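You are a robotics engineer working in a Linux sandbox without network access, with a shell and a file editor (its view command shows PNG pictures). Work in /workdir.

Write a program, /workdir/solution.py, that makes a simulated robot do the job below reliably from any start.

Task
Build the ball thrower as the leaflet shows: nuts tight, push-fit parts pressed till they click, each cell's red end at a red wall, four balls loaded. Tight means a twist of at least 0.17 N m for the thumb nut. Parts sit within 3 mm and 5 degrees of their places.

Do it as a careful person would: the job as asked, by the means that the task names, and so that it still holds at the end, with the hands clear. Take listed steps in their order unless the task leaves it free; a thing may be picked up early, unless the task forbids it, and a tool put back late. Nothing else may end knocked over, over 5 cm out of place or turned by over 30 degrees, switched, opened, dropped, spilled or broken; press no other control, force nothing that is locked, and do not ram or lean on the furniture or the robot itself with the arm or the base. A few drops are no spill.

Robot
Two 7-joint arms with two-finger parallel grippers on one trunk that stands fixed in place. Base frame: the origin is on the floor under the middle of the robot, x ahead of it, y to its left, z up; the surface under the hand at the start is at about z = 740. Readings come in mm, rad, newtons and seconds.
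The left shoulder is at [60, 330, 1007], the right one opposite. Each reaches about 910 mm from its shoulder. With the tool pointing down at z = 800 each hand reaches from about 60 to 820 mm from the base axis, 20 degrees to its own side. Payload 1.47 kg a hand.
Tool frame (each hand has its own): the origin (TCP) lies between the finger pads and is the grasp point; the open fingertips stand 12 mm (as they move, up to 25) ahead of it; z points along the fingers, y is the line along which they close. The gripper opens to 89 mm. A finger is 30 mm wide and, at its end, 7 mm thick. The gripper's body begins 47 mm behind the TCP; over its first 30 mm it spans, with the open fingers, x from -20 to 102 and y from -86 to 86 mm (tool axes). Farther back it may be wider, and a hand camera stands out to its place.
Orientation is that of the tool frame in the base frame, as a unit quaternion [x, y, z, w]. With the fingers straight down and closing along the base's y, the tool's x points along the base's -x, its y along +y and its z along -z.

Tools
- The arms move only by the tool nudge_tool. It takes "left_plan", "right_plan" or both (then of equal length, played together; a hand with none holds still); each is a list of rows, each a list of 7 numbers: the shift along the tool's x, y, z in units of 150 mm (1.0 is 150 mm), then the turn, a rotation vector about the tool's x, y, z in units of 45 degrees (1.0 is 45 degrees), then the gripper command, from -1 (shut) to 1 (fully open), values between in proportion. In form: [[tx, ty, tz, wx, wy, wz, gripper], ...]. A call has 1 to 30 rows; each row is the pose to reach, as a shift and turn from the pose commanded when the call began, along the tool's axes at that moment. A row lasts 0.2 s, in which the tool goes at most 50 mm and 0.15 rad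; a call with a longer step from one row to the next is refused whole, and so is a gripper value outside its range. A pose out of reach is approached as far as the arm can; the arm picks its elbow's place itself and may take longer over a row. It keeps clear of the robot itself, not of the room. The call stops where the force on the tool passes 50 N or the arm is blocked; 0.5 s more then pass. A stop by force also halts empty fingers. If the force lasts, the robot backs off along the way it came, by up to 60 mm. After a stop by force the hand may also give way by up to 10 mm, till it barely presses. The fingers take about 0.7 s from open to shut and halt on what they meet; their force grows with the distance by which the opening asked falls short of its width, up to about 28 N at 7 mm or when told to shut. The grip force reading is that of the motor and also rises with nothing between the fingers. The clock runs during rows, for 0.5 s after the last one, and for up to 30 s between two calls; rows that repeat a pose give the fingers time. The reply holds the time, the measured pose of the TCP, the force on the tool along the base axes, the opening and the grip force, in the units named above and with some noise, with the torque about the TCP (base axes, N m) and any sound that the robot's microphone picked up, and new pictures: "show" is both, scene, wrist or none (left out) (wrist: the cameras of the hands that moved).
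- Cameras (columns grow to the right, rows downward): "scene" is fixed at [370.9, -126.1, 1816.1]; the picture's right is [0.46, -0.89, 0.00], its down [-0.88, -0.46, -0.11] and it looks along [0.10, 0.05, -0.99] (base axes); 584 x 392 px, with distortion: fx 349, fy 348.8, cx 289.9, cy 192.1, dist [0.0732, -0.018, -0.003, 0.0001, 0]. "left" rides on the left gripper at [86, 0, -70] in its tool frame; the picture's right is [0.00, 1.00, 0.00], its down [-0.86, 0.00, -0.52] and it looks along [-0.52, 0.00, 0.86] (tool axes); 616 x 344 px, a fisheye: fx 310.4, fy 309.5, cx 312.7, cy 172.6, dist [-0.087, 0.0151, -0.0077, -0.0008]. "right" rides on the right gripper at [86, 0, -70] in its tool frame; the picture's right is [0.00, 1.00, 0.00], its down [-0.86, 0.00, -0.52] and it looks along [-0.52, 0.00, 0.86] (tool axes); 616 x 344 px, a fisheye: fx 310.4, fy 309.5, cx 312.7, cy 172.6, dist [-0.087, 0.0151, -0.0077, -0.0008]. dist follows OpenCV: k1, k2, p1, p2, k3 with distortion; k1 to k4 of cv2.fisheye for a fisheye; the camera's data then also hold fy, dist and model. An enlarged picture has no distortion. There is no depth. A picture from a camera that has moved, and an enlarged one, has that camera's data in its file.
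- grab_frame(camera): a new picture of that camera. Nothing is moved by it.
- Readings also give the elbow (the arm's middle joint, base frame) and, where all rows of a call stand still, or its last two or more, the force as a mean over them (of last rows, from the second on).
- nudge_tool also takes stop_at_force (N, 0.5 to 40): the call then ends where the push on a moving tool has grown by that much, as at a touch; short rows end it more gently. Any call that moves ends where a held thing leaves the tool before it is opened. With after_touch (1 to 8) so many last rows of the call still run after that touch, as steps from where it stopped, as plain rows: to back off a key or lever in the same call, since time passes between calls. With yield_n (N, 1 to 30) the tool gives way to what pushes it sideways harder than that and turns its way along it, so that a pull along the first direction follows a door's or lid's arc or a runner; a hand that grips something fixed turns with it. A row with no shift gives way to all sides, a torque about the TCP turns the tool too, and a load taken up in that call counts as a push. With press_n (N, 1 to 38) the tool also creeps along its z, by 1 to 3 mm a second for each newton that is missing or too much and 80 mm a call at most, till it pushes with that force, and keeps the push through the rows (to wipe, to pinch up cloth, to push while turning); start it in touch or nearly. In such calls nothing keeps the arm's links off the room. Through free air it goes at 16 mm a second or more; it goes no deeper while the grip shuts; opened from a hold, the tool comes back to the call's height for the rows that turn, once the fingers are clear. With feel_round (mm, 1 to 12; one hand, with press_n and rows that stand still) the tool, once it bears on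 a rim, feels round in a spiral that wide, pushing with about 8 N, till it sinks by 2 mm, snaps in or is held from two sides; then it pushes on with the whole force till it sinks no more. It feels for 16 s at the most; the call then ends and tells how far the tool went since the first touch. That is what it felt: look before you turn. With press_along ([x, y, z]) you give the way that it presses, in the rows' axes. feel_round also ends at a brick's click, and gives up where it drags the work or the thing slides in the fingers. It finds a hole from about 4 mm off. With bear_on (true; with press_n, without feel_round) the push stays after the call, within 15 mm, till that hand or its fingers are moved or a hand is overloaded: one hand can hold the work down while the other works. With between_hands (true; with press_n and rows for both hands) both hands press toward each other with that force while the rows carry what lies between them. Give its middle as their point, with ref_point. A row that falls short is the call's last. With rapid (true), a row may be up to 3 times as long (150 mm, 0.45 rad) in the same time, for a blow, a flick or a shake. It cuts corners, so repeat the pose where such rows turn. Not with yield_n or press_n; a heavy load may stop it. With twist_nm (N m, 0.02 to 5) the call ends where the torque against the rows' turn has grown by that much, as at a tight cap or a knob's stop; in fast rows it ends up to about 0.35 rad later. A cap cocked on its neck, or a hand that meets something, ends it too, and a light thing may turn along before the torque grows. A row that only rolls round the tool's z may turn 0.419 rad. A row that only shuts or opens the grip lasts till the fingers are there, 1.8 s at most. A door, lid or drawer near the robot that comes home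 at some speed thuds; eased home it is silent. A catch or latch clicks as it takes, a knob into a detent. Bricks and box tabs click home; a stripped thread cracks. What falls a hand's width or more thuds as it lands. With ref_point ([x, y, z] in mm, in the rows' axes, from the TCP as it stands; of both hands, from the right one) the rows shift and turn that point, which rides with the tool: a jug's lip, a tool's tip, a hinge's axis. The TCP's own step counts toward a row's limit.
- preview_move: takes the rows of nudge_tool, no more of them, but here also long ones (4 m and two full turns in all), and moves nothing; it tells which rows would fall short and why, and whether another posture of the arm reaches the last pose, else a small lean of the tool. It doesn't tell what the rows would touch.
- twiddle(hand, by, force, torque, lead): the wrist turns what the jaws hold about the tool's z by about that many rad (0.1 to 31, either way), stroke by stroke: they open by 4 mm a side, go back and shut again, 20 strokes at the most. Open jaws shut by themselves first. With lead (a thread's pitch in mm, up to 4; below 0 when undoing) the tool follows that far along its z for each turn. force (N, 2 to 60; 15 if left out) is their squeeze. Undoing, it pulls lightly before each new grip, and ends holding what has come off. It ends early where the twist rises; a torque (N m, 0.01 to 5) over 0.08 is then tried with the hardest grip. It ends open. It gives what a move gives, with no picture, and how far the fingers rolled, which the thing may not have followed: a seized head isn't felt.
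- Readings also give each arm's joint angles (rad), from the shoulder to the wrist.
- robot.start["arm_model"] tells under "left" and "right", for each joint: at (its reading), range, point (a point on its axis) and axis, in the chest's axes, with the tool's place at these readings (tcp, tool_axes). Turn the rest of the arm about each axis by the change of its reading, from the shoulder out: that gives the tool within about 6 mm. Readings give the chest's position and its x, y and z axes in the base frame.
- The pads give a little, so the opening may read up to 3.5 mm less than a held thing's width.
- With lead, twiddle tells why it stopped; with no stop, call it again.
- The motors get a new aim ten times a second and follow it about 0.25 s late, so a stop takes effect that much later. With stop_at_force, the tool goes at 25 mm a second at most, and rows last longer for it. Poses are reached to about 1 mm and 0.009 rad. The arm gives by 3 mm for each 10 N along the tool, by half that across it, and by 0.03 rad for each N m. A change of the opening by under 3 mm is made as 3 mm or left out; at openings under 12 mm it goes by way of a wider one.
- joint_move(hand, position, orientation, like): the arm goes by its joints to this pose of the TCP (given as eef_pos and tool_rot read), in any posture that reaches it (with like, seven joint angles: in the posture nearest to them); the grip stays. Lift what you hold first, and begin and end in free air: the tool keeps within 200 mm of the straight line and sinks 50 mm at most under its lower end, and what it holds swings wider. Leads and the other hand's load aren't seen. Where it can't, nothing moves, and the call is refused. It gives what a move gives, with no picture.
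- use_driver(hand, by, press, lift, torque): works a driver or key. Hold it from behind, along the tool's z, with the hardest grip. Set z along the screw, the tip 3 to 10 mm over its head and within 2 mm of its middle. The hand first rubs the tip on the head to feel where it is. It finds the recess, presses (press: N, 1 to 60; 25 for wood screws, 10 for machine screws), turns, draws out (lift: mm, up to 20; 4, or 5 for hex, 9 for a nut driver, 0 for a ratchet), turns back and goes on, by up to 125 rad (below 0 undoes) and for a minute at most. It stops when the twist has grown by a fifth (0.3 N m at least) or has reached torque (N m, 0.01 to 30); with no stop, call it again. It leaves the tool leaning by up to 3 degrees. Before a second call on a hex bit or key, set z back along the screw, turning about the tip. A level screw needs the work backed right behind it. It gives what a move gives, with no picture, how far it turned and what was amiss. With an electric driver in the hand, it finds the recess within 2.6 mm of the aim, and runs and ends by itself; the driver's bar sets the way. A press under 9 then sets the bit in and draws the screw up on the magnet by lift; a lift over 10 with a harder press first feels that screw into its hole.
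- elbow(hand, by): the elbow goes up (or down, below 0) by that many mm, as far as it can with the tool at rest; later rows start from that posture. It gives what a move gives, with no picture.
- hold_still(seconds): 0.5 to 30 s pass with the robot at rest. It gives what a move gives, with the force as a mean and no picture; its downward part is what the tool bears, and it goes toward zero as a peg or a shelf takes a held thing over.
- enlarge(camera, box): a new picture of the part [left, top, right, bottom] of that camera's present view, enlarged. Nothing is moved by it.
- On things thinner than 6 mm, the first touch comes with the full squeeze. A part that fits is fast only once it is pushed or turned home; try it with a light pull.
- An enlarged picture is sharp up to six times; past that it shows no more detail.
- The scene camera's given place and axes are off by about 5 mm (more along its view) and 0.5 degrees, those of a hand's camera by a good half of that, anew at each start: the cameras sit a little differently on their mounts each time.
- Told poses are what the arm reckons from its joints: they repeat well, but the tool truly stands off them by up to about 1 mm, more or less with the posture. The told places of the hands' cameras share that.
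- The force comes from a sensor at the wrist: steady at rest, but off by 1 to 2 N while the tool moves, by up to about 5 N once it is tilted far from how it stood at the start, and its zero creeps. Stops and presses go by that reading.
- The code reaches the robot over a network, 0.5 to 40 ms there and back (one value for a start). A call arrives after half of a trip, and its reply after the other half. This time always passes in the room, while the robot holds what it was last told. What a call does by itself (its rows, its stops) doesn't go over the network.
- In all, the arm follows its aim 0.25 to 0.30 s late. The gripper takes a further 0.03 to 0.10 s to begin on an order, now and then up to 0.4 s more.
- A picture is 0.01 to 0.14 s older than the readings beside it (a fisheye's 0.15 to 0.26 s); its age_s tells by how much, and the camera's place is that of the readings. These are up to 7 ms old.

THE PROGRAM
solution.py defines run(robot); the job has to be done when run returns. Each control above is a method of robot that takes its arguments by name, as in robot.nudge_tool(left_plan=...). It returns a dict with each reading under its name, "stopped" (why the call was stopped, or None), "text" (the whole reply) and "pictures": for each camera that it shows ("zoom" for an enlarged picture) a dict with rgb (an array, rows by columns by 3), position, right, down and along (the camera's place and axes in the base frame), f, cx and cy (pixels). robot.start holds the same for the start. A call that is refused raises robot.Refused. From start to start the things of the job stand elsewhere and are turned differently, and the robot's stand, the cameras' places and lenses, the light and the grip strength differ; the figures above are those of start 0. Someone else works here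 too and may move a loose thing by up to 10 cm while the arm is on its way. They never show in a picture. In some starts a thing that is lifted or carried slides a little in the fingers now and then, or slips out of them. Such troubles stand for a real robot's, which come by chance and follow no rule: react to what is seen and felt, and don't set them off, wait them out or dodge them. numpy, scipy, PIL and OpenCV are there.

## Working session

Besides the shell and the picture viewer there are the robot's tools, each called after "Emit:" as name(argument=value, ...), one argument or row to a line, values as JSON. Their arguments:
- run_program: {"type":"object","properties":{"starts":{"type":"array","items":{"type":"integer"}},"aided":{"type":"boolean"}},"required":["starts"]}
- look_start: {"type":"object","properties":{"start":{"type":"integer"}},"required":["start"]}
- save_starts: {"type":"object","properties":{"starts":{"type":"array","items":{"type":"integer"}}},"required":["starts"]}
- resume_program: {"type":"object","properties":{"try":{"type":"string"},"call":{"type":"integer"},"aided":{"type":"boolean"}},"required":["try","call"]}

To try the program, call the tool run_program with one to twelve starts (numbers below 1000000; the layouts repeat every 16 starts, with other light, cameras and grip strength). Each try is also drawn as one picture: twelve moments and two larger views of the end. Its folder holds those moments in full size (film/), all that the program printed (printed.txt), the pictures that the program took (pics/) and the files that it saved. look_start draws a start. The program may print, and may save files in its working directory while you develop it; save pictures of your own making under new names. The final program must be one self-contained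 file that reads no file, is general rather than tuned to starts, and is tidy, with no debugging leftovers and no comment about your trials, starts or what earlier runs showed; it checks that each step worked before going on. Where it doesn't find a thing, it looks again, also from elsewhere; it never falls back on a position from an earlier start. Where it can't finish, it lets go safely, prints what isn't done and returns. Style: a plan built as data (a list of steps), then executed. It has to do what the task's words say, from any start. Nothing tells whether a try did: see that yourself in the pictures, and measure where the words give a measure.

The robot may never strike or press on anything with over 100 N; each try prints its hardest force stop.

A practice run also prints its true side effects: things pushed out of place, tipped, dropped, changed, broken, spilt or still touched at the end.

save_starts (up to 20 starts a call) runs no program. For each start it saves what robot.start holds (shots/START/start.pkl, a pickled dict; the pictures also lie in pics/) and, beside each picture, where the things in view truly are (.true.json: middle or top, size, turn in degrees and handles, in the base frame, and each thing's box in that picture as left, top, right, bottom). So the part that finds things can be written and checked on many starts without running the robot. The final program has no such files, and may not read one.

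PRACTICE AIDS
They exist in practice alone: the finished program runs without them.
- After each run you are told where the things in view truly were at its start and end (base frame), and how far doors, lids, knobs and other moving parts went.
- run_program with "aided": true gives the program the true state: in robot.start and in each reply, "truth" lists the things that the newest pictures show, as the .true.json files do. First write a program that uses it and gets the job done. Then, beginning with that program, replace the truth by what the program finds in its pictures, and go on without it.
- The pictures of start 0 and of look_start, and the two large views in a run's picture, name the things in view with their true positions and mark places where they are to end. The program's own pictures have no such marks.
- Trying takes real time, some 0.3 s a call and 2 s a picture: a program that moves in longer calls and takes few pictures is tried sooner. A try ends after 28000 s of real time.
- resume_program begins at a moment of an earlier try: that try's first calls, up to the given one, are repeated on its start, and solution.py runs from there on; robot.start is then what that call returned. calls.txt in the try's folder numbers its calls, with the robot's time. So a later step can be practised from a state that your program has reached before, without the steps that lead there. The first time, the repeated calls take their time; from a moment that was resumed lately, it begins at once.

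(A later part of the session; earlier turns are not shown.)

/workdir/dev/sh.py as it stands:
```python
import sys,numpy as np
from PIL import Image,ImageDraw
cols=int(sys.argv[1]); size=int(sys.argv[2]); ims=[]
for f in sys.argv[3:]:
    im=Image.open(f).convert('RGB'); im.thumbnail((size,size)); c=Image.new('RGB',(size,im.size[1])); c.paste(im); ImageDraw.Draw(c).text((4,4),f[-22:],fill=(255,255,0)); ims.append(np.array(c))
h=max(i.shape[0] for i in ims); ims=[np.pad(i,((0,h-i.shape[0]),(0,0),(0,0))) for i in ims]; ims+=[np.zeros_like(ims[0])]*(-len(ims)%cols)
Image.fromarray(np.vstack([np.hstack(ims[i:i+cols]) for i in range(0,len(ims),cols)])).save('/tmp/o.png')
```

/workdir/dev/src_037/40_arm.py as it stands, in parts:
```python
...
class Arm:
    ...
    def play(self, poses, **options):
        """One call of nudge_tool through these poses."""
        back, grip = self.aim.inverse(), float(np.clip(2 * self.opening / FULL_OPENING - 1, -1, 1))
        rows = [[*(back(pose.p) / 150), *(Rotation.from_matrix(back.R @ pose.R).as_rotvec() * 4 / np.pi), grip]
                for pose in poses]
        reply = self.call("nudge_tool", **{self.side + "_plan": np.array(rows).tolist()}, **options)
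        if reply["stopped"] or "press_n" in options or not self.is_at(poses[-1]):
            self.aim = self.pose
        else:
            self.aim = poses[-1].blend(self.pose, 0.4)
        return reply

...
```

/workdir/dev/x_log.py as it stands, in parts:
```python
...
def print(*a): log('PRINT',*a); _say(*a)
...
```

View /workdir/runs/038_start239/film.png

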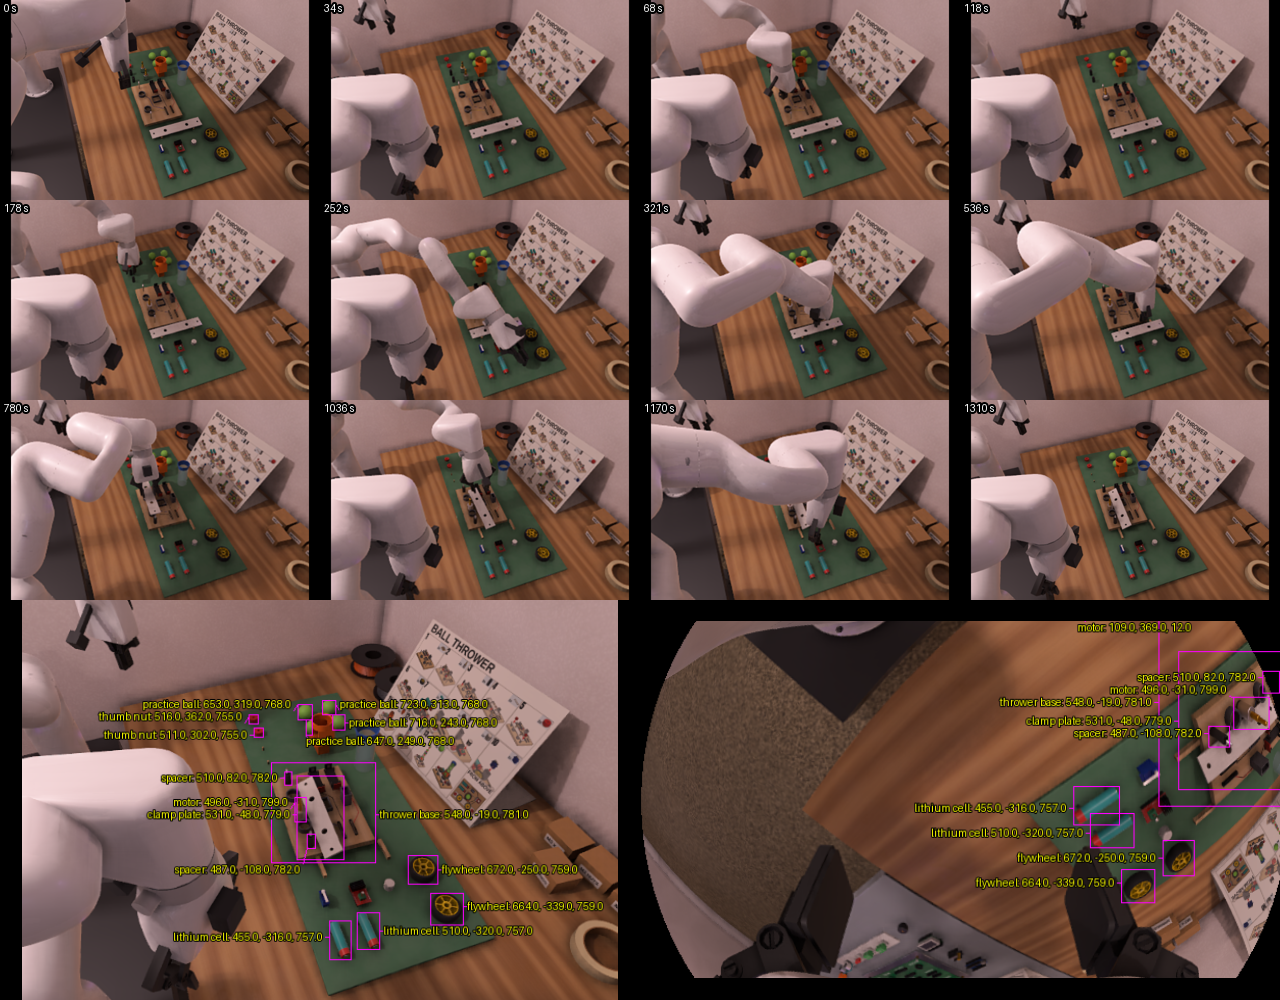

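```bash
cd /workdir; ls runs/038_start239/pics | grep png | sort -n | tr '\n' ' '; sed -n 36,190p runs/038_start239/calls.txt | sed 's/nudge_tool/N/; s/ s / /' | tr '\n' ';'
```

```text
000_left.png 000_right.png 000_scene.png 002_left.png 005_right.png 010_left.png 011_zoom.png 012_zoom.png 013_zoom.png 014_zoom.png 016_zoom.png 017_zoom.png 018_zoom.png 019_zoom.png 020_zoom.png 021_zoom.png 022_zoom.png 023_zoom.png 025_zoom.png 026_zoom.png 028_left.png 029_zoom.png 031_zoom.png 032_zoom.png 033_zoom.png 040_right.png 041_zoom.png 042_zoom.png 043_zoom.png 044_zoom.png 047_zoom.png 057_zoom.png 062_left.png 063_zoom.png 066_zoom.png 069_zoom.png 077_zoom.png 080_left.png 081_zoom.png 084_zoom.png 095_right.png 096_zoom.png 100_right.png 101_zoom.png 104_zoom.png 107_zoom.png 116_zoom.png 123_left.png 124_zoom.png 128_zoom.png 130_zoom.png 133_zoom.png 139_left.png 140_zoom.png 141_zoom.png 145_left.png 146_zoom.png 147_zoom.png 151_zoom.png 153_zoom.png 160_zoom.png 162_left.png 163_zoom.png 166_left.png 167_zoom.png 170_zoom.png 174_zoom.png 185_right.png 186_zoom.png 188_right.png 189_zoom.png 193_zoom.png 195_zoom.png 202_zoom.png 210_right.png 211_zoom.png 220_right.png 221_zoom.png 230_right.png 231_zoom.png 240_right.png 241_zoom.png 250_right.png 251_zoom.png 255_right.png 256_zoom.png 259_zoom.png 263_right.png 264_zoom.png 268_right.png 269_zoom.png 272_right.png 273_zoom.png 279_right.png 280_zoom.png 289_right.png 290_zoom.png 299_right.png 300_zoom.png 304_right.png 305_zoom.png 309_right.png 310_zoom.png 319_right.png 320_zoom.png 324_right.png 325_zoom.png 328_zoom.png 330_zoom.png 338_zoom.png 347_zoom.png 356_zoom.png 362_right.png 363_zoom.png 371_left.png 372_zoom.png 375_zoom.png 377_zoom.png 385_zoom.png 394_zoom.png 408_right.png 409_zoom.png 410_zoom.png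 418_left.png 419_zoom.png 423_left.png 424_zoom.png 427_left.png 428_zoom.png 436_right.png 437_zoom.png 445_left.png 446_zoom.png 457_right.png 458_zoom.png 474_right.png 475_zoom.png 491_right.png 492_zoom.png 504_left.png 505_zoom.png 36 41.5 enlarge;37 42.3 enlarge;38 47.7 N;39 47.7 enlarge;40 51.2 N;41 52.3 N;42 56.8 N;43 57.6 joint_move;44 59.3 joint_move;45 61.8 joint_move;46 68.0 N;47 68.0 enlarge;48 71.5 N;49 72.6 N;50 77.0 N;51 77.0 grab_frame;52 77.1 enlarge;53 80.8 N;54 81.9 N;55 81.9 enlarge;56 87.1 N;57 87.1 enlarge;58 88.4 N;59 89.7 N;60 91.6 N;61 93.5 N;62 94.5 N;63 96.0 N;64 96.0 enlarge;65 100.0 N;66 100.0 grab_frame;67 100.1 enlarge;68 103.8 N;69 104.9 N;70 104.9 enlarge;71 111.3 N;72 112.5 N;73 116.8 N;74 117.6 joint_move;75 119.3 joint_move;76 121.8 joint_move;77 127.2 N;78 127.2 grab_frame;79 127.5 enlarge;80 136.6 N;81 137.7 N;82 137.7 grab_frame;83 137.8 enlarge;84 141.5 N;85 142.5 N;86 142.5 enlarge;87 146.8 N;88 146.8 enlarge;89 148.5 N;90 149.7 N;91 151.7 N;92 156.4 N;93 158.3 N;94 159.3 N;95 160.8 N;96 160.8 enlarge;97 165.5 N;98 166.3 joint_move;99 168.0 joint_move;100 169.8 joint_move;101 174.1 N;102 174.1 grab_frame;103 174.2 enlarge;104 177.6 N;105 178.8 N;106 178.8 enlarge;107 183.7 N;108 183.7 enlarge;109 188.6 N;110 188.6 enlarge;111 190.2 N;112 191.1 N;113 192.6 N;114 193.7 N;115 197.1 N;116 197.1 grab_frame;117 197.8 enlarge;118 199.4 enlarge;119 203.2 N;120 206.7 N;121 206.7 grab_frame;122 206.8 enlarge;123 207.2 enlarge;124 210.3 N;125 211.3 N;126 211.3 enlarge;127 216.2 N;128 216.2 enlarge;129 217.5 N;130 221.9 N;131 223.9 N;132 224.8 N;133 226.3 N;134 226.3 enlarge;135 229.9 N;136 229.9 grab_frame;137 230.3 enlarge;138 238.1 N;139 238.1 grab_frame;140 238.2 enlarge;141 240.0 N;142 241.0 N;143 241.0 enlarge;144 247.8 N;145 252.1 N;146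 252.1 enlarge;147 254.8 N;148 255.7 N;149 257.2 N;150 264.4 N;151 265.3 N;152 268.6 joint_move;153 270.3 joint_move;154 272.8 joint_move;155 277.6 N;156 277.6 grab_frame;157 277.6 enlarge;158 280.9 N;159 280.9 grab_frame;160 281.0 enlarge;161 283.3 N;162 284.5 N;163 284.5 enlarge;164 290.4 N;165 290.4 enlarge;166 291.8 N;167 295.9 N;168 297.8 N;169 298.8 N;170 300.3 N;171 300.3 enlarge;172 320.8 N;173 324.1 N;174 326.4 N;175 328.0 N;176 329.1 N;177 332.4 N;178 332.4 grab_frame;179 332.9 enlarge;180 355.8 N;181 359.5 N;182 362.6 N;183 364.9 N;184 366.4 N;185 367.6 N;186 370.9 N;187 370.9 grab_frame;188 371.4 enlarge;189 395.4 N;190 399.1 N;
```

```bash
cd /workdir/runs/038_start239/pics; python3 /workdir/dev/sh.py 6 300 066_zoom.png 077_zoom.png 080_left.png 081_zoom.png 084_zoom.png 095_right.png 096_zoom.png 100_right.png 101_zoom.png 104_zoom.png 107_zoom.png 116_zoom.png 123_left.png 124_zoom.png 128_zoom.png 130_zoom.png 133_zoom.png 139_left.png 140_zoom.png 141_zoom.png 145_left.png 146_zoom.png 147_zoom.png 151_zoom.png 153_zoom.png 160_zoom.png 162_left.png 163_zoom.png 166_left.png 167_zoom.png
```

```text
(no output)
```

View /tmp/o.png

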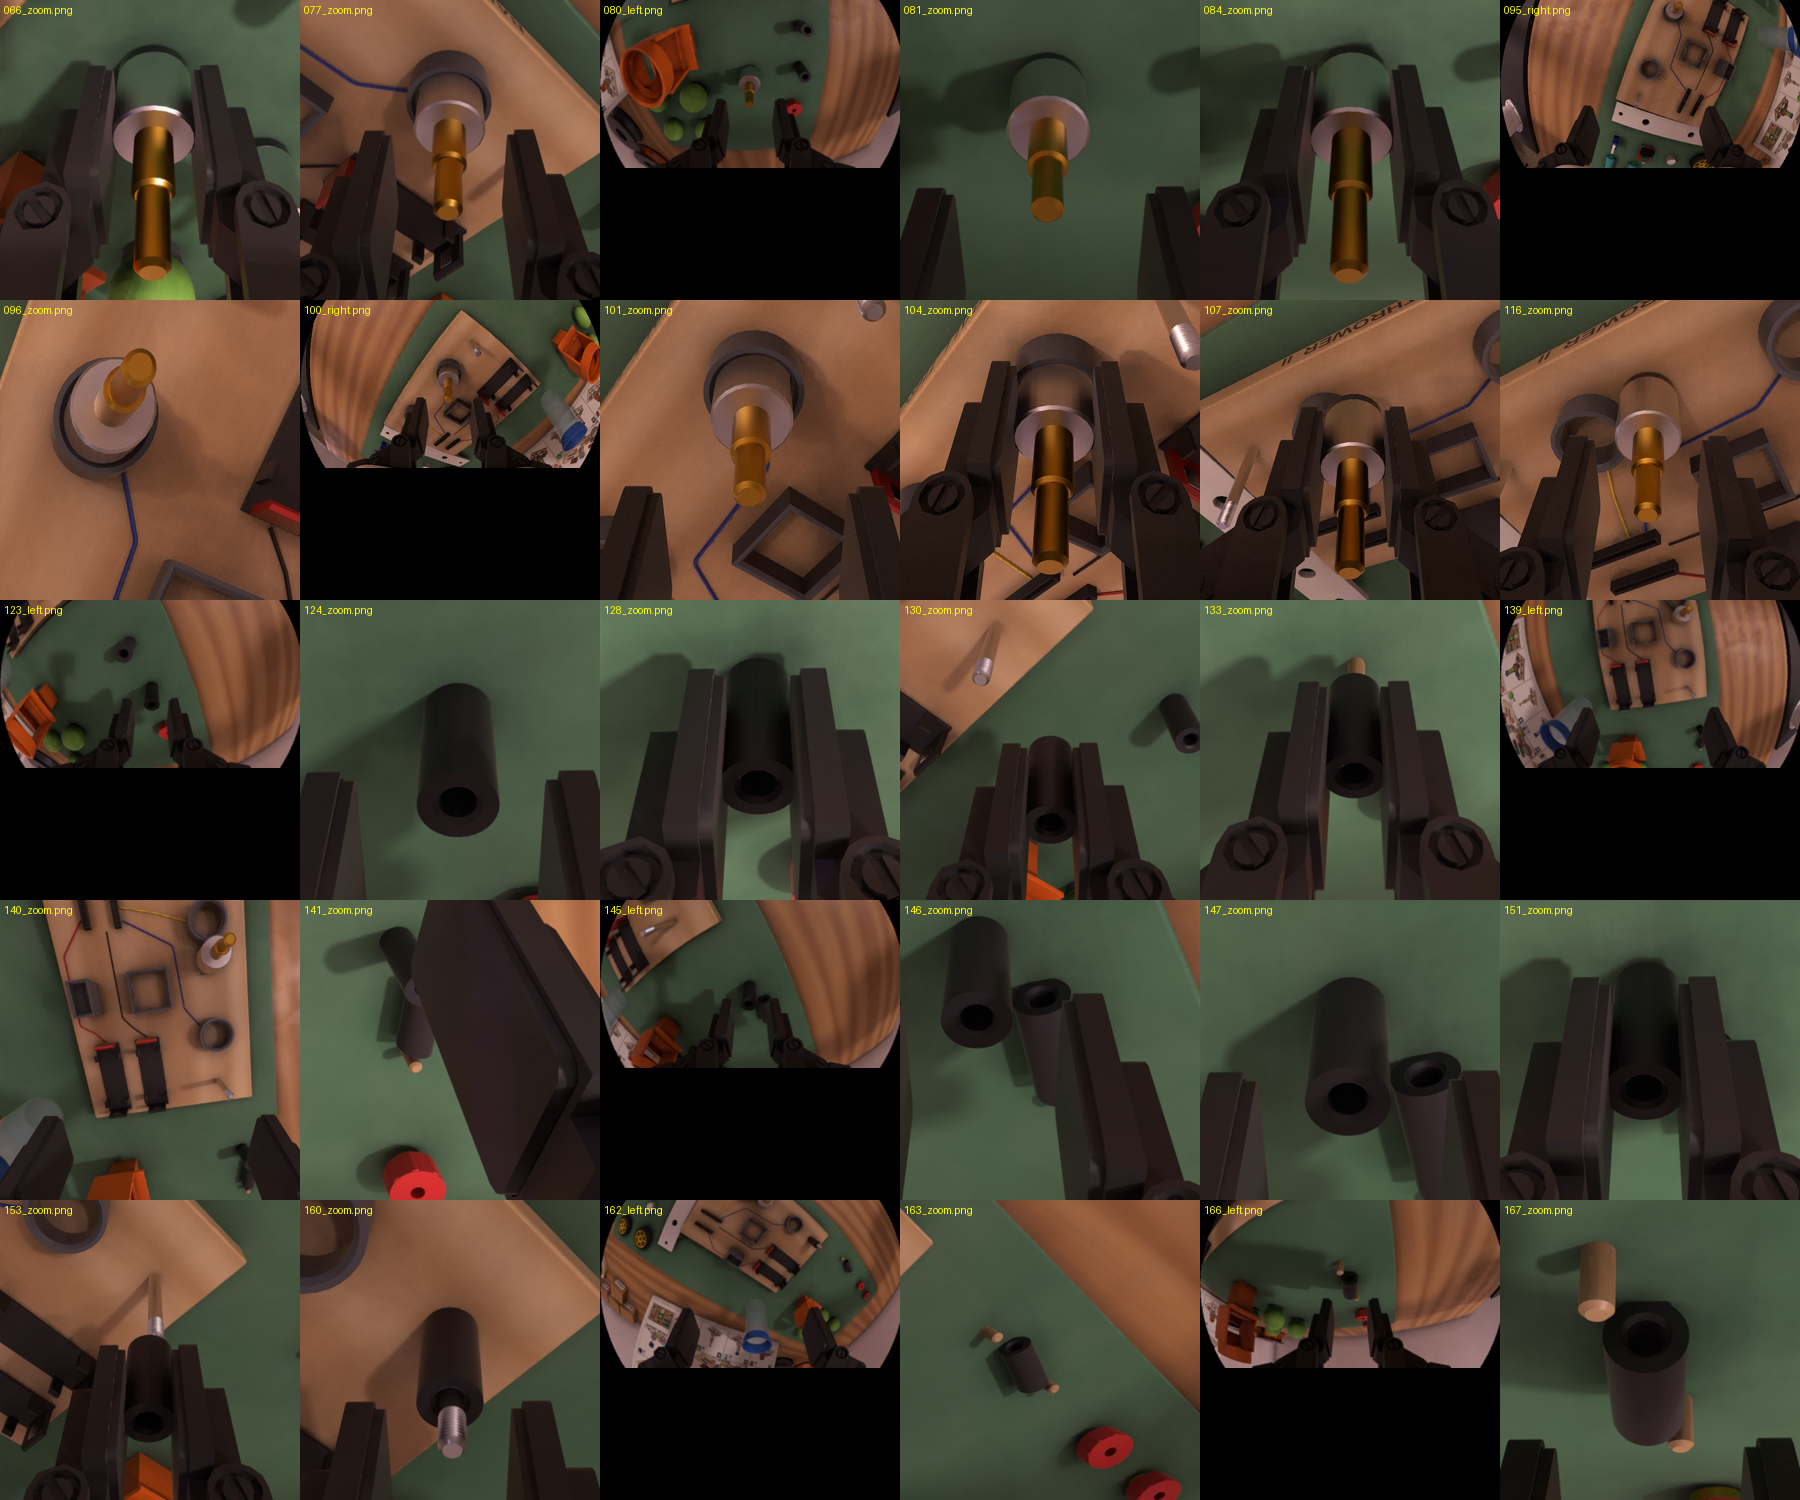

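```bash
cd /workdir; cat src/55_moves.py; cat dev/x_run.py; cat dev/x_drop.py
```

```text
# ---------------------------------------------------------------- choosing poses and ways for the hands

def cheapest(costs, surcharge, tries=24):
    """The least cost and its index, once surcharge(index) is added; that is worked out only where it matters."""
    best = (np.inf, None)
    for place in np.argsort(costs, axis=None)[:tries]:
        index = np.unravel_index(place, costs.shape)
        if costs[index] >= best[0]:
            break
        best = min(best, (costs[index] + surcharge(index), index), key=lambda option: option[0])
    return best


def arched(way, lift, slope):
    """The way with each pose lifted by that much at least, and so that it rises and falls no steeper than the slope."""
    apart = np.linalg.norm(way.p[:, None, :2] - way.p[:, :2], axis=-1)
    return Pose(np.c_[way.p[:, :2], (way.p[:, 2] + lift - slope * apart).max(1)], way.R)


@functools.lru_cache(maxsize=None)
def holds(kind, count):
    """The ways to hold a part by its first grips: the tool's poses in its frame, their widths and their costs."""
    found, frames = [], {"x": turn(Z, 90), "y": np.eye(3), "z": turn(X, 90)}
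    for (order, grip), flip, pitch, aside in itertools.product(
            enumerate(kind.grips[:count]), (0, 180), range(-180, 180, 10), (0, -5, 5, -9, 9)):
        R = frames[grip.axis] @ down(flip, pitch)
        for rank, depth in enumerate(grip.depths if kind.period == 360 or grip.axis == "z" or not flip else ()):
            pose = Pose(grip.point + R @ [aside, 0, depth - finger_reach(grip.width)], R)
            if clearance(pose(hand_shape(round(grip.width + 3)).points), [(kind.shape, Pose())], 1) > 0.5:
                found.append((pose, grip.width, 0.5 * order + 0.8 * rank + abs(aside) / 8))
    poses, widths, costs = zip(*found)
    return Pose.stack(poses), np.array(widths), np.array(costs)


@dataclass
class Grasp:
    """A way to carry a part from the pose source to the pose target; hold is the tool's pose in the part's frame."""
    cost: float = np.inf
    arm: Arm = None
    hold: Pose = None
    width: float = 0
    opening: float = 0    # of the fingers on their way to it
    source: Pose = None
    target: Pose = None

    @property
    def lean(self):
        """How far the tool leans at the target (degrees)."""
        return angle_between((self.target * self.hold).R[:, 2], -Z)


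class Planner:
    def __init__(self, bench, arms):
        self.bench, self.arms = bench, arms

    def strain(self, arm, tools):
        """The arm's strain at these poses, and more where hand or forearm is beside the mat: a wall may stand there."""
        bulk = self.bench.mat.inverse()(tools.each(np.array([(25, 0, -80), (0, 0, -400)])))
        beside = abs(bulk[..., 0]).max(-1) - self.bench.mat_size[0] / 2
        return arm.strain(tools) + np.where(beside < 40, np.maximum(0, beside + 25) / 15, np.inf)

    def crowding(self, tool, openings, solids, held=None):
        """How tight the room is for the hand on its way down to that pose; infinite if it would touch something.

        held: the solid that it grips there, which the open fingers have to pass.
        """
        bench, hands = self.bench, [tool(hand_shape(round(opening)).points) for opening in openings]
        if held and clearance(np.vstack([hands[-1][::2] + rise * Z for rise in (7, 15, 30, 50)]), [held], 1) < 0.5:
            return np.inf
        points = np.vstack(hands)
        near_leaflet = max(0, bench.into_leaflet(points[::5]).max())
        points = points[points[:, 2] < bench.level + 250]
        room = clearance(np.vstack([points, points[::3] + 20 * Z, points[::3] + 45 * Z]), solids)
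        return np.inf if room < 0.6 or near_leaflet > 50 else 3 / room - 3 / 8 + near_leaflet / 8

    def effort(self, arm, tools, widths, rise, floor, slack=0):
        """What it costs the arm to stand at these poses and that far above them, with the fingers widths apart.

        Where the fingertips would reach under the floor, by slack at most, the part has to be let go from higher up.
        """
        height, (nod, roll, dip) = tools.p[..., 2] - floor, np.moveaxis(tools.R[..., 2, :], -1, 0)
        tips = height + dip * (finger_reach(widths) - 0.6) - 15.6 * abs(nod) - (widths / 2 + 6) * abs(roll)
        body = height + np.minimum(111 * nod - 61 * dip - 16 * abs(roll), -55 * nod - 78 * dip - 51 * abs(roll))
        possible = (dip < -0.48) & (abs(roll) < 0.3) & (tips > 0.6 - slack) & (body > 6 + np.minimum(tips, 0))
        strain = np.full(dip.shape, np.inf)
        strain[possible] = np.maximum(self.strain(arm, tools[possible]), arm.strain(tools[possible].raised(rise)))
        return strain + np.degrees(np.arccos(np.clip(-dip, -1, 1))) / 15 + 5 * abs(roll) + np.maximum(0, -tips) / 2

    def grasp(self, arms, part, poses, targets, step=None, afterwards=None):
        """The best way for one of the arms to take the part from one of these poses to one of the targets.

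        With a step, the target is its seat; else they are places on the mat, and afterwards is what each costs later on.
        """
        if not (poses and targets):
            return Grasp()
        kind, level, solids = part.kind, self.bench.level, self.bench.obstacles(part)
        hold, widths, own = holds(kind, 1 if step else None)
        sources = Pose.stack([each for pose in poses for each in kind.likenesses(Pose(pose.p) if kind is BALL else pose)])
        tools = sources[None] * hold[:, None]
        floor = min(level, poses[0](kind.shape.points)[:, 2].min() + 1.5)
        picks = np.array([self.effort(arm, tools, widths[:, None], 45, floor) for arm in arms])
        for missed in part.missed:
            alike = (abs(tools.R[..., 1] @ missed.R[:, 1]) > 0.85) & (tools.R[..., 2] @ missed.R[:, 2] > 0.93)
            picks += 4 * alike * np.maximum(0, 1 - np.linalg.norm(tools.p - missed.p, axis=-1) / 30)
        usable = np.isfinite(picks).any((0, 2))
        hold, widths, own, picks = hold[usable], widths[usable], own[usable], picks[:, usable]
        ends = [kind.likenesses(target) for target in targets]
        later = 0 if afterwards is None else np.repeat(afterwards, [len(each) for each in ends])
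        ends, rise = Pose.stack(sum(ends, [])), step.entry + 12 if step else 20
        tools = ends[None] * hold[:, None]
        puts = np.array([self.effort(arm, tools, widths[:, None], rise, level, 6) for arm in arms]) + later
        least, chosen = own + picks.min(-1) + puts.min(-1), {}

        @functools.lru_cache(maxsize=None)
        def tightness(poses, k, way, gaps):
            return self.crowding(poses[k] * hold[way], widths[way] + (0, gaps), solids, (kind.shape, poses[k]))

        def surcharge(index):
            for gaps, extra in ((14, 0), (7, 2)):
                pick, source = cheapest(picks[index], lambda k: tightness(sources, k, index[1], gaps))
                if source is not None:
                    put, end = cheapest(puts[index], lambda k: tightness(ends, k, index[1], 8))
                    chosen[index] = source, end, gaps
                    return own[index[1]] + extra + pick + put - least[index]
            return np.inf

        cost, index = cheapest(least, surcharge, 400)
        if index is None:
            return Grasp()
        (source, end, gaps), width = chosen[index], widths[index[1]]
        return Grasp(cost, arms[index[0]], hold[index[1]], width, width + gaps, sources[source], ends[end])

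    def ease(self, part, pose, grasp):
        """What it would cost to take the part at that pose in the way of the grasp."""
        tools, solids = Pose.stack(part.kind.likenesses(pose)) * grasp.hold, self.bench.solids(part)
        return cheapest(self.effort(grasp.arm, tools, grasp.width, 45, self.bench.level),
                        lambda k: self.crowding(tools[k], (grasp.width + 14,), solids), 4)[0]

    def relay(self, part, step, seat, direct):
        """A grasp that sets the part down on the mat, in the place and the way up that leave the least to do.

        It works back from the seat: first the way up that the part has there, then those that are a quarter turn from it.
        """
        kind, goals, costs = part.kind, [], []
        for R in sorted(rests(kind), key=kind.tilt):
            if kind.tilt(R) > kind.tilt(part.pose.R) + (1 if direct.arm else 45):
                break
            yaws = range(0, 360, 30) if kind.period or abs(R[2, 2]) < 0.9 else [0]
            places = [resting(kind.shape, turn(Z, yaw) @ R, spot, self.bench.level)
                      for spot in self.bench.free_spots(part, R) for yaw in yaws]
            onward = [self.grasp([arm], part, places, goals, None, costs) if goals else self.grasp([arm], part, places, [seat], step)
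                      for arm in self.arms]
            onward = [each for each in onward if each.arm and (goals or not direct.arm or each.lean + 15 <= direct.lean)]
            if onward:
                eased = [(place, min(self.ease(part, place, each) + each.cost for each in onward)) for place in places]
                eased = [(each.source, each.cost + 9) for each in onward] + [each for each in eased if each[1] < np.inf]
                places, later = map(list, zip(*eased))
                grasp = self.grasp(self.arms, part, [part.pose], places, None, later)
                if grasp.arm:
                    return grasp
                goals, costs = goals + places, costs + later
            elif not goals:
                break
        return Grasp()

    def next_move(self, step, patient):
        """The part to take for that step, the grasp, and whether that brings it to its seat.

        If patient, it would rather be set down and taken afresh than be fitted with a leaning hand.
        """
        seat = self.bench.base.pose * step.handover
        parts = sorted(self.bench.those("loose", kind=step.kind), key=lambda part: step.kind.tilt(part.pose.R))
        parts = [part for part in parts if self.bench.over_base(part.middle)] or parts
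        part, direct = min(((part, self.grasp(self.arms, part, [part.pose], [seat], step)) for part in parts),
                           key=lambda option: option[1].cost)
        if not direct.arm or patient and direct.lean > 15 and step.kind is not BALL:
            relay = self.relay(part, step, seat, direct)
            if relay.arm:
                return part, relay, False
        return part, direct, True

    def drag(self, part):
        """An arm, a pose in which its shut fingertips touch the part's top, and a shift toward more room."""
        points, solids = part.pose(part.kind.shape.points), self.bench.solids(part)
        top = points[points[:, 2] > points[:, 2].max() - 1].mean(0)
        shifts = [turn(Z, yaw) @ (25, 0, 0) for yaw in range(0, 360, 20)]
        room = [clearance(points[::3] + shift + 6 * Z, solids) + clearance(top[None] + shift, solids, 50) / 10
                - max(0, self.bench.off_mat(top + shift) + 30) / 5 for shift in shifts]
        shift = shifts[np.argsort(room)[-1 - len(part.missed) % 5]]
        tools = Pose.stack([Pose(top + finger_reach(0) * Z, down(yaw)) for yaw in range(0, 360, 15)])
        return *self.stand(tools, 0, solids, costs=2 - 2 * abs(tools.R[..., 0] @ unit(shift))), shift

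    def stand(self, tools, opening, solids, arms=None, costs=0.0):
        """The best arm and the best of the poses for a hand to stand at."""
        arms = arms or self.arms
        efforts = np.array([self.strain(arm, tools) + costs for arm in arms])
        _, index = cheapest(efforts, lambda index: self.crowding(tools[index[1:]], (opening,), solids), 60)
        if index is None:
            raise Trouble("neither hand can get there")
        return arms[index[0]], tools[index[1:]]

    def viewpoint(self, point, distance, avoid=(), arms=None, along=None):
        """An arm and a pose from which its camera sees the point well, from another side than the cameras to avoid."""
        sight = CAMERA.p + distance * np.array([-0.326, 0, 0.946])
        turns = [down(yaw, pitch) for yaw in range(0, 360, 15) for pitch in (-30, -15, 0, 15, 30)]
        tools = Pose.stack([Pose(point - R @ sight, R) for R in turns])
        rays = unit(tools.R @ (sight - CAMERA.p))
        costs = angle_between(rays, -Z) / 40 if along is None else angle_between(rays, along) / 8
        costs = costs + angle_between(tools.R[..., 2], -Z) / 40
        for eye in avoid:
            costs = costs + np.maximum(0, 30 - angle_between(rays, point - eye)) / 10
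        return self.stand(tools, FULL_OPENING, self.bench.solids(), arms, costs)

    def fingertips(self, part, arms=None):
        """An arm and a pose in which its fingertips touch the part where it can be pressed."""
        x, z, gap = part.step.top
        point = self.bench.base.pose(np.add(part.step.place, (x, 0, z + self.bench.misfit(part, part.step)[1])))
        turns = [down(yaw, pitch) for yaw in range(0, 360, 15) for pitch in (0, -10, 10, -20, 20, -30, 30)]
        tools = Pose.stack([Pose(point - R @ (-14 * np.sign(R[2, 0].round(3)), 0, finger_reach(gap) - 0.6), R) for R in turns])
        return self.stand(tools, gap, self.bench.solids(part), arms, angle_between(tools.R[..., 2], -Z) / 5)

    def route(self, arm, goal):
        """Corners of an empty hand's way to the goal. It gives the loose things a wide berth: they may have been moved."""
        way = in_steps([arm.aim, *arm.sweep(arm.aim, goal)], 25, 15)
        hand = way.each(hand_shape(round(arm.opening)).points[::5])
        lift = (self.bench.skyline(28, 124)(hand) + 17 - hand[..., 2]).max(1)
        arch = arched(way, np.maximum(lift, 0), 0.5)
        return [arch[0], *arch, arch[-1], goal]

    def carry(self, arm, goal, shape, held):
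        """Corners of the way on which a held shape is least high over the mat and least long over other things.

        Each way tried steps aside into a lane, follows that, and steps to the goal; it turns on one of these legs.
        """
        bench, start, skyline = self.bench, arm.aim, self.bench.skyline(18, 18)
        turns, across = [start.R, *(corner.R for corner in arm.sweep(start, goal))], bench.mat.R[:, 1]

        def laid_out(out, back, turning, thinned):
            places = [start.p, start.p + out * across, goal.p + back * across, goal.p]
            corners = [*(Pose(place, start.R) for place in places[:turning]),
                       *map(Pose, np.linspace(places[turning], places[turning + 1], len(turns)), turns),
                       *(Pose(place, goal.R) for place in places[turning + 2:])]
            way = in_steps([a for a, b in zip(corners, corners[1:]) if max(a.gap(b)) > 0.01] + [goal], 17, 8)
            load = way.each(held(spread_over(shape.points, 600 // thinned)))
            body = np.hstack([load, way.each(hand_shape(round(arm.width)).points[::3 * thinned])])
            lift, covered = (skyline(body) + 12 - body[..., 2]).max(1), skyline(load).max(1) > bench.level + 9
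            lift[[0, -1]] = np.maximum(lift[[0, -1]], (17, 0))
            for k in np.flatnonzero(covered[:-1] & covered[1:])[::-1]:
                lift[k] = max(lift[k], lift[k + 1] + way.p[k + 1, 2] - way.p[k, 2])
            arch = arched(way, lift, 5)
            fall = load[..., 2].min(1) + arch.p[:, 2] - way.p[:, 2] - bench.level
            risk = (fall * (1 + 2 * covered) + 15 * np.minimum(self.strain(arm, arch), 500)
                    + 3 * np.maximum(0, bench.off_mat(load.mean(1)) + 20)
                    + 10 * np.maximum(0, bench.into_leaflet(body).max(1)))
            return risk.sum() + risk[1:] @ abs(np.diff(arch.p[:, 2])) / 17, arch

        best = min(itertools.product(range(-120, 121, 40), range(-150, 151, 50), range(3)),
                   key=lambda choice: laid_out(*choice, 8)[0])
        arch = laid_out(*best, 1)[1]
        return [arch[0], *arch, arch[-1], goal]
def misf(b,part,step):
    seat=part.kind.nearest(b.base.pose*step.seat,part.pose); return np.r_[b.base.pose.R.T@(part.pose.p-seat.p),rel(part.pose,seat)[3:]]
_fit=fit; FITS=[]
def fit(view,shape,guess,*a,**k):
    r=_fit(view,shape,guess,*a,**k); FITS.append((view,shape,guess,r)); del FITS[:-40]; return r
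def isof(f,shape): return f[1] is shape or getattr(f[1],'shape',None) is shape
def lastfit(shape): return next(f for f in FITS[::-1] if isof(f,shape))
def _next(self,r,t,step,patient):
    part,g,direct=r
    if not g.arm: return log(f'  plan NONE from {kit(self.bench,part.pose.p)} up {part.pose.R[2]} cpu {t:.1f}')
    log(f'  plan {g.arm.side} cost {g.cost:.1f} lean {angle_between((g.source*g.hold).R[:,2],-Z):.0f},{g.lean:.0f} w {g.width} from {kit(self.bench,part.pose.p)} up {part.pose.R[2]}'+('' if direct else f' RELAY to {kit(self.bench,g.target.p)} up {g.target.R[2]}')+f' cpu {t:.1f}')
wrapm(Planner,'next_move',_next)
def _loc(self,r,t,arm,part):
    v,_,g,(p,q)=lastfit(part.kind.shape); log(f'  #{v.n} located {part.kind.name} {kit(self.bench,part.pose.p)} flat {part.flat} sup {q:.2f}')
    if PICS: overlay(f'o{v.n:03d}_locate',v,[part.solid],[arm.fingers])
wrapm(Builder,'locate',_loc)
def _pick(self,r,t,part,g):
    if not r: log('  re-plan',rel(part.pose,g.source)); return
    log(f'  [{NOW[0]}] picked w {g.arm.width} in hand vs plan {rel(g.arm.pose*self.load.pose,g.arm.pose*g.hold.inverse())} sup {self.load.support:.2f}')
wrapm(Builder,'pick',_pick)
_cl=Builder.check_load
def _check(self,view):
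    old=self.load.pose; n=len([f for f in FITS if f[0] is view]); _cl(self,view); L=self.load; fs=[f for f in FITS if f[0] is view and isof(f,L.part.kind.shape)]
    d=np.r_[L.pose(L.part.kind.shape.middle)-old(L.part.kind.shape.middle),np.degrees(Rotation.from_matrix(L.pose.R@old.R.T).as_rotvec())]
    log(f'  #{view.n} load moved {d} sup',[round(f[3][1],2) for f in fs],'w',L.grasp.arm.width)
    if PICS: overlay(f'o{view.n:03d}_load',view,[(L.shape,L.part.pose),(BASE.shape,self.bench.base.pose)],[L.grasp.arm.fingers]+self.bench.solids(self.bench.base))
Builder.check_load=_check
_mb=Bench.measure_base
def _base(self,view,*a,**k):
    old=self.base.pose; sh=np.zeros(3)
    try: sh=_mb(self,view,*a,**k); return sh
    finally: log(f'  #{view.n} base {rel(self.base.pose,old)[[0,1,5]]} camera dz {sh[2]:.1f} sup {FITS[-2][3][1]:.2f} {FITS[-1][3][1]:.2f} level {self.level:.1f}')
Bench.measure_base=_base
GOAL=[None]
def _ins0(self,arm,step,seat,feel): GOAL[0]=seat*self.load.pose.inverse(),self.bench.base.pose.R
def _off(arm): return np.r_[GOAL[0][1].T@(arm.pose.p-GOAL[0][0].p),rel(arm.pose,GOAL[0][0])[3:]] if GOAL[0] else ''
def _ins(self,r,t,arm,step,seat,feel): log(f'  inserted {r} clicked {arm.clicked} off {_off(arm)}'); GOAL[0]=None
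wrapm(Builder,'insert',_ins,_ins0)
wrapm(Arm,'creep',lambda self,r,t,*a,**k: GOAL[0] and r and log('      touch at',_off(self)))
wrapm(Arm,'press',lambda self,r,t,*a,**k: GOAL[0] and log('      pressed to',_off(self)))
_in=Builder.inspect
def _inspect(self,arm,part,step):
    try: return _in(self,arm,part,step)
    finally:
        v,_,g,(p,q)=lastfit(part.kind.shape); m=agreement(v,part.kind.shape,p,[arm.fingers,*self.bench.solids(part)])
        log(f'  #{v.n} [{NOW[0]}] inspect {part.state} {misf(self.bench,part,step)} sup {q:.2f} ({q/part.kind.usual:.2f}) match {m[0]:.2f} view {m[1]:.2f}')
        if PICS: overlay(f'o{v.n:03d}_inspect',v,[(part.kind.shape,p)],[arm.fingers]+self.bench.solids(part))
Builder.inspect=_inspect
PICS=True
wrapm(Builder,'gauge',lambda self,r,t,arm: log(f'  gauged {arm.side} level {arm.level:.1f} mount {arm.mount.p}'))
wrapm(Builder,'look_at_tube',lambda self,r,t: log(f'  #{CALLS[0]} tube {self.lookout[0].side} eye {self.lookout[1](CAMERA.p)} green',np.array([r[s]-(self.empty[s] if self.empty else 0) for s in r])))
class Cap(Exception): pass
def _cap(self,*a,**k):
    if time.time()-T0>CAP: raise Cap()
wrapm(Arm,'call',None,_cap)
def dump(b,k):
    pp=lambda p:None if p is None else (p.p,p.R); be=b.bench
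    S=dict(calls=CALLS[0],k=k,level=be.level,bare=np.packbits(be.bare),mat=(pp(be.mat),be.mat_size),
      things=[(t.state,pp(t.pose),t.flat,PLAN.index(t.step) if t.step else None,t.home) for t in be.things],
      arms=[(pp(a.mount),a.calibrated,a.green,pp(a.aim),a.opening,a.level) for a in b.arms],
      readings={k:v for k,v in b.arms[0].readings.items() if k!='pictures'},lens=LENS[0])
    pickle.dump(S,open(f'state{k:02d}.pk','wb'))
LENS=[None]
def _step0(self,step):
    k=PLAN.index(step); dump(self,k); log(f'=== {k} {step.name} after call {CALLS[0]} t={NOW[0]} real {time.time()-T0:.0f}')
wrapm(Builder,'carry_out',None,_step0)
T0=time.time()
def run(robot):
    first=0
    if BLOB:
        import zlib
        S=pickle.loads(zlib.decompress(base64.b64decode(BLOB))); LENS[0]=S['lens']; first=S['k']; CALLS[0]=S['calls']
        robot.start={**S['readings'],**robot.start,'pictures':{k:{**v,'rgb':np.zeros((344,616,3),np.uint8)} for k,v in S['lens'].items()}}
        b=Builder(robot); be=b.bench; P=lambda p:None if p is None else Pose(*p)
        be.level=S['level'] if 'level' in S else 748.; be.bare=np.unpackbits(S['bare'])[:be.bare.size].reshape(be.bare.shape)>0; be.mat,be.mat_size=P(S['mat'][0]),S['mat'][1]
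        for t,(s,p,f,k,h) in zip(be.things,S['things']): t.state,t.pose,t.flat,t.step,t.home=s,P(p),f,None if k is None else PLAN[k],h
        for a,(m,c,g,aim,o,*l) in zip(b.arms,S['arms']): a.mount,a.calibrated,a.green,a.aim,a.opening,a.level=P(m),c,g,P(aim),o,(l or [748.])[0]
        b.survey=lambda:None
    else:
        LENS[0]={k:{a:x for a,x in v.items() if a!='rgb'} for k,v in robot.start['pictures'].items()}
        b=Builder(robot)
    try: b.build(PLAN[first:LAST])
    except Cap: log('CAPPED')
    except Exception:
        import traceback; log(traceback.format_exc()); raise
    log('END',NOW[0],f'real {time.time()-T0:.0f} cpu {time.process_time():.0f}')
BLOB=None; LAST=20; CAP=3000
# practice only: opens the fingers on the way, to test the recovery
DROP=dict(armed=None,done=set(),step=None); RNG=np.random.default_rng(int(time.time()*1000)%100000); DROPS=range(20); SCREW=False
_call=Arm.call
def _dcall(self,name,**a):
    key=self.side+'_plan'
    if DROP['armed'] is not None and name=='nudge_tool' and self is DROP['arm']:
        rows=np.array(a[key]); far=np.cumsum(np.linalg.norm(np.diff(np.vstack([np.zeros(3),rows[:,:3]*150]),axis=0),axis=1))
        k=int(np.searchsorted(far,min(DROP['armed'],far[-1]-15))); DROP['armed']=None
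        rows[max(0,k-1):,6]=min(1,2*(self.width+22)/FULL_OPENING-1); rows=rows[:k+3]
        r=_call(self,name,**{key:rows.tolist()}); log('  DROPPED at',kit(BENCH[0],self.pose.p),'after',far[k].round())
        self.aim=self.pose; _call(self,name,**{key:[[0,0,-0.12,0,0,0,rows[-1,6]]]}); r=_call(self,name,**{key:[[0,0,0,0,0,0,-1]]})
        return {**r,'stopped':'dropped for the test'}
    return _call(self,name,**a)
Arm.call=_dcall
BENCH=[None]
_travel=Builder.travel
def _dtravel(self,arm,goal,opening=None):
    BENCH[0]=self.bench
    if opening is None and DROP['step'] in DROPS and DROP['step'] not in DROP['done']:
        DROP['arm']=arm; DROP['done'].add(DROP['step']); DROP['armed']=RNG.uniform(40,220)
    _travel(self,arm,goal,opening)
Builder.travel=_dtravel
_co=Builder.carry_out
def _dco(self,step):
    DROP['step']=PLAN.index(step)
    try: _co(self,step)
    except DeadEnd as e:
        log('FAILED',step.name,e)
        try: self.let_go()
        except Trouble as e: log(e)
Builder.carry_out=_dco
_sh=Builder.screw_home
def _dsh(self,part):
    if SCREW: return _sh(self,part)
    part.home=True
Builder.screw_home=_dsh
def _truth(self,r,t,view,kind,guess,turns,others):
    T=ARMS[0].get('truth') if ARMS[0] else None
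    if T and self.base.pose:
        T=T['things'] if isinstance(T,dict) and 'things' in T else T
        try:
            m=r.pose(kind.shape.middle); c=[(np.linalg.norm(np.array(x['centre'])-m),x) for x in T if kind.name.split()[-1] in x['name']]
            if c: d,x=min(c,key=lambda c:c[0]); log(f"      truth: off {d:.1f} size {x.get('size')}")
        except Exception as e: log('truth?',e,str(T)[:300])
ARMS=[None]
wrapm(Bench,'identify',_truth)
wrapm(Builder,'survey',None,lambda self:ARMS.__setitem__(0,self.arms[0].readings))
CAP=4200
```

```bash
cd /workdir/runs/038_start239/film; ls; python3 /workdir/dev/sh.py 2 800 03_*.png 05_*.png; sed -n 28,200p /workdir/dev/x_log.py | cut -c1-260 | tail -42
```

```text
00_0s.png
01_34s.png
02_68s.png
03_118s.png
04_178s.png
05_252s.png
06_321s.png
07_536s.png
08_780s.png
09_1036s.png
10_1170s.png
11_1310s.png
    im=(255*(v.rgb/255.)**0.65).astype(np.uint8).copy()
    for (sh,po),col in zip(things,[(255,0,255),(0,255,255),(255,255,0)]*9):
        P,T=edge_points(v,sh,po,[t for t in things if t[1] is not po]+list(occ),3000)
        for q in v.project(po(P)): cv2.circle(im,tuple((q*16).astype(int)),13,col,-1,cv2.LINE_AA,4)
    cv2.imwrite(name+'.jpg',im[::-1,::-1,::-1])
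def kit(b,p): return b.base.pose.inverse()(p) if b.base.pose else p
def _ident(self,s,t,view,kind,guess,turns,others):
    log(f'   #{view.n} identify {kind.name} at {kit(self,s.pose.p)} up {s.pose.R[2]} sup {s.support:.2f} match {s.match:.2f} flat {s.flat} sure {s.sure} cpu {t:.1f}')
    overlay(f'o{view.n:03d}_{kind.name.split()[-1]}',view,[(kind.shape,s.pose)],others)
wrapm(Bench,'identify',_ident)
_fg=Bench.forget_gone
def _forget(self,view,f):
    before=self.those('loose'); _fg(self,view,f)
    for t in before:
        if t.state=='lost': log(f'   #{view.n} GONE',t.kind.name,kit(self,t.pose.p))
Bench.forget_gone=_forget
wrapm(Bench,'discover',lambda self,r,t,arm,view,tumbled:log(f'  #{view.n} [{NOW[0]}] looked round {arm.side} eye {kit(self,view.camera.p)} missing',[k.name for k in self.missing()],f'cpu {t:.1f} level {self.level:.1f}'))
wrapm(Arm,'grip',None,lambda self,opening: opening>0 and abs(self.twist)>0.1 and log(f'  TWIST {-self.twist:.2f}'))
```

View /tmp/o.png

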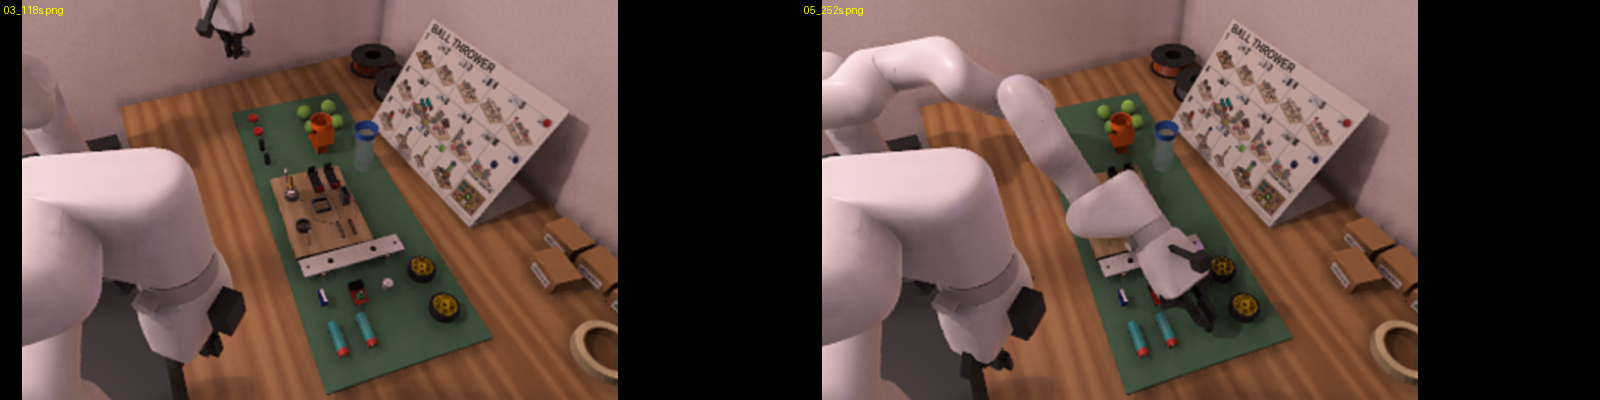

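```bash
cd /workdir; cp solution.py dev/solution_037.py; cat > solution.py <<'E'
def run(robot):
    print(robot.start["text"])
    r = robot.grab_frame(camera="left")
    robot.enlarge(camera="left", box=[200, 100, 430, 330])
    robot.enlarge(camera="scene", box=[200, 60, 400, 260])
E
```

```text
(no output)
```

Emit:
resume_program(
  try="038_start239",
  call=71,
)

```text
start 239: the program ran to its end; ended at 111 s after 3 calls; force stops 0; side effects: mk motor1 is still touched; picture: runs/039_start239/film.png
truly, at the start (base frame, mm): thrower base middle [538.0, 10.0, 781.0], turned -95.0 degrees; clamp plate middle [557.0, -162.0, 760.0], turned -5.0 degrees; motor middle [558.0, 179.0, 781.0], turned -95.0 degrees; spacer middle [494.0, 185.0, 764.0], turned -95.0 degrees; motor middle [564.0, 239.0, 781.0], turned -95.0 degrees; spacer middle [499.0, 240.0, 764.0], turned -95.0 degrees; practice ball middle [652.0, 321.0, 768.0], turned -95.0 degrees; practice ball middle [645.0, 252.0, 768.0], turned -95.0 degrees; practice ball middle [721.0, 315.0, 768.0], turned -95.0 degrees; practice ball middle [715.0, 245.0, 768.0], turned -95.0 degrees; thumb nut middle [510.0, 304.0, 755.0], turned -95.0 degrees; flywheel middle [670.0, -248.0, 759.0], turned -95.0 degrees; lithium cell middle [453.0, -313.0, 757.0], turned -95.0 degrees; thumb nut middle [515.0, 364.0, 755.0], turned -95.0 degrees; flywheel middle [662.0, -337.0, 759.0], turned -95.0 degrees; lithium cell middle [508.0, -318.0, 757.0], turned -95.0 degrees
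truly, at the end (base frame, mm): thrower base middle [547.0, -17.0, 781.0], turned -97.0 degrees; clamp plate middle [557.0, -162.0, 760.0], turned -5.0 degrees; motor middle [502.0, 36.0, 799.0], turned -98.0 degrees; spacer middle [494.0, 185.0, 764.0], turned -95.0 degrees; motor middle [507.0, -23.0, 803.0], turned -113.0 degrees; spacer middle [499.0, 240.0, 764.0], turned -95.0 degrees; practice ball middle [721.0, 315.0, 768.0], turned -95.0 degrees; practice ball middle [715.0, 245.0, 768.0], turned -95.0 degrees; thumb nut middle [510.0, 304.0, 755.0], turned -95.0 degrees; flywheel middle [670.0, -248.0, 759.0], turned -95.0 degrees; lithium cell middle [453.0, -313.0, 757.0], turned -95.0 degrees; thumb nut middle [515.0, 364.0, 755.0], turned -95.0 degrees; flywheel middle [662.0, -337.0, 759.0], turned -95.0 degrees; lithium cell middle [508.0, -318.0, 757.0], turned -95.0 degrees; ball chute middle [638.0, 177.0, 798.0], turned -95.0 degrees; hopper tube middle [710.0, 80.0, 808.0], turned -95.0 degrees
time_s: 111.3
left_eef_pos: [485.8, -33.5, 825.5]
left_tool_rot: [-0.222, 0.975, 0.001, 0.002]
left_wrist_force: [-0.1, 0.1, -0.1]
left_mean force: [0.07, -0.02, -0.09]
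left_moment: [-0.02, 0.0, -0.01]
left_grip_width: 10.8
left_grasp_force: 28.0
left_joint angles: [0.417, 0.487, 0.325, 1.841, -0.206, 0.845, -1.848]
left_elbow: [218.8, 241.1, 1242.9]
right_eef_pos: [250.0, -355.1, 1007.2]
right_tool_rot: [0.383, 0.924, 0.0, -0.001]
right_wrist_force: [0.3, 0.2, 0.5]
right_mean force: [0.22, 0.24, 0.38]
right_moment: [-0.03, 0.04, 0.01]
right_grip_width: 0.0
right_grasp_force: 22.5
right_joint angles: [-0.099, -1.063, -0.019, 2.688, -0.017, 1.517, -2.463]
right_elbow: [-169.2, -308.1, 1196.1]
left joints allow a turn about the tool's z of: [1.745, -5.585]
chest position: [-0.0, 0.2, 1007.0]
chest axes: [[1.0, 0.0, 0.0], [0.0, 1.0, 0.0], [0.0, 0.0, 1.0]]
```

```bash
cd /workdir; cp dev/solution_037.py solution.py; ls runs/039_start239/pics runs/039_start239/film; python3 dev/sh.py 3 560 $(ls runs/039_start239/pics/*.png | tail -3)
```

```text
runs/039_start239/film:
00_0s.png
01_5s.png
02_19s.png
03_24s.png
04_34s.png
05_40s.png
06_57s.png
07_68s.png
08_87s.png
09_94s.png
10_111s.png
11_111s.png

runs/039_start239/pics:
088_left.json
088_left.png
089_zoom.json
089_zoom.png
090_zoom.json
090_zoom.png
```

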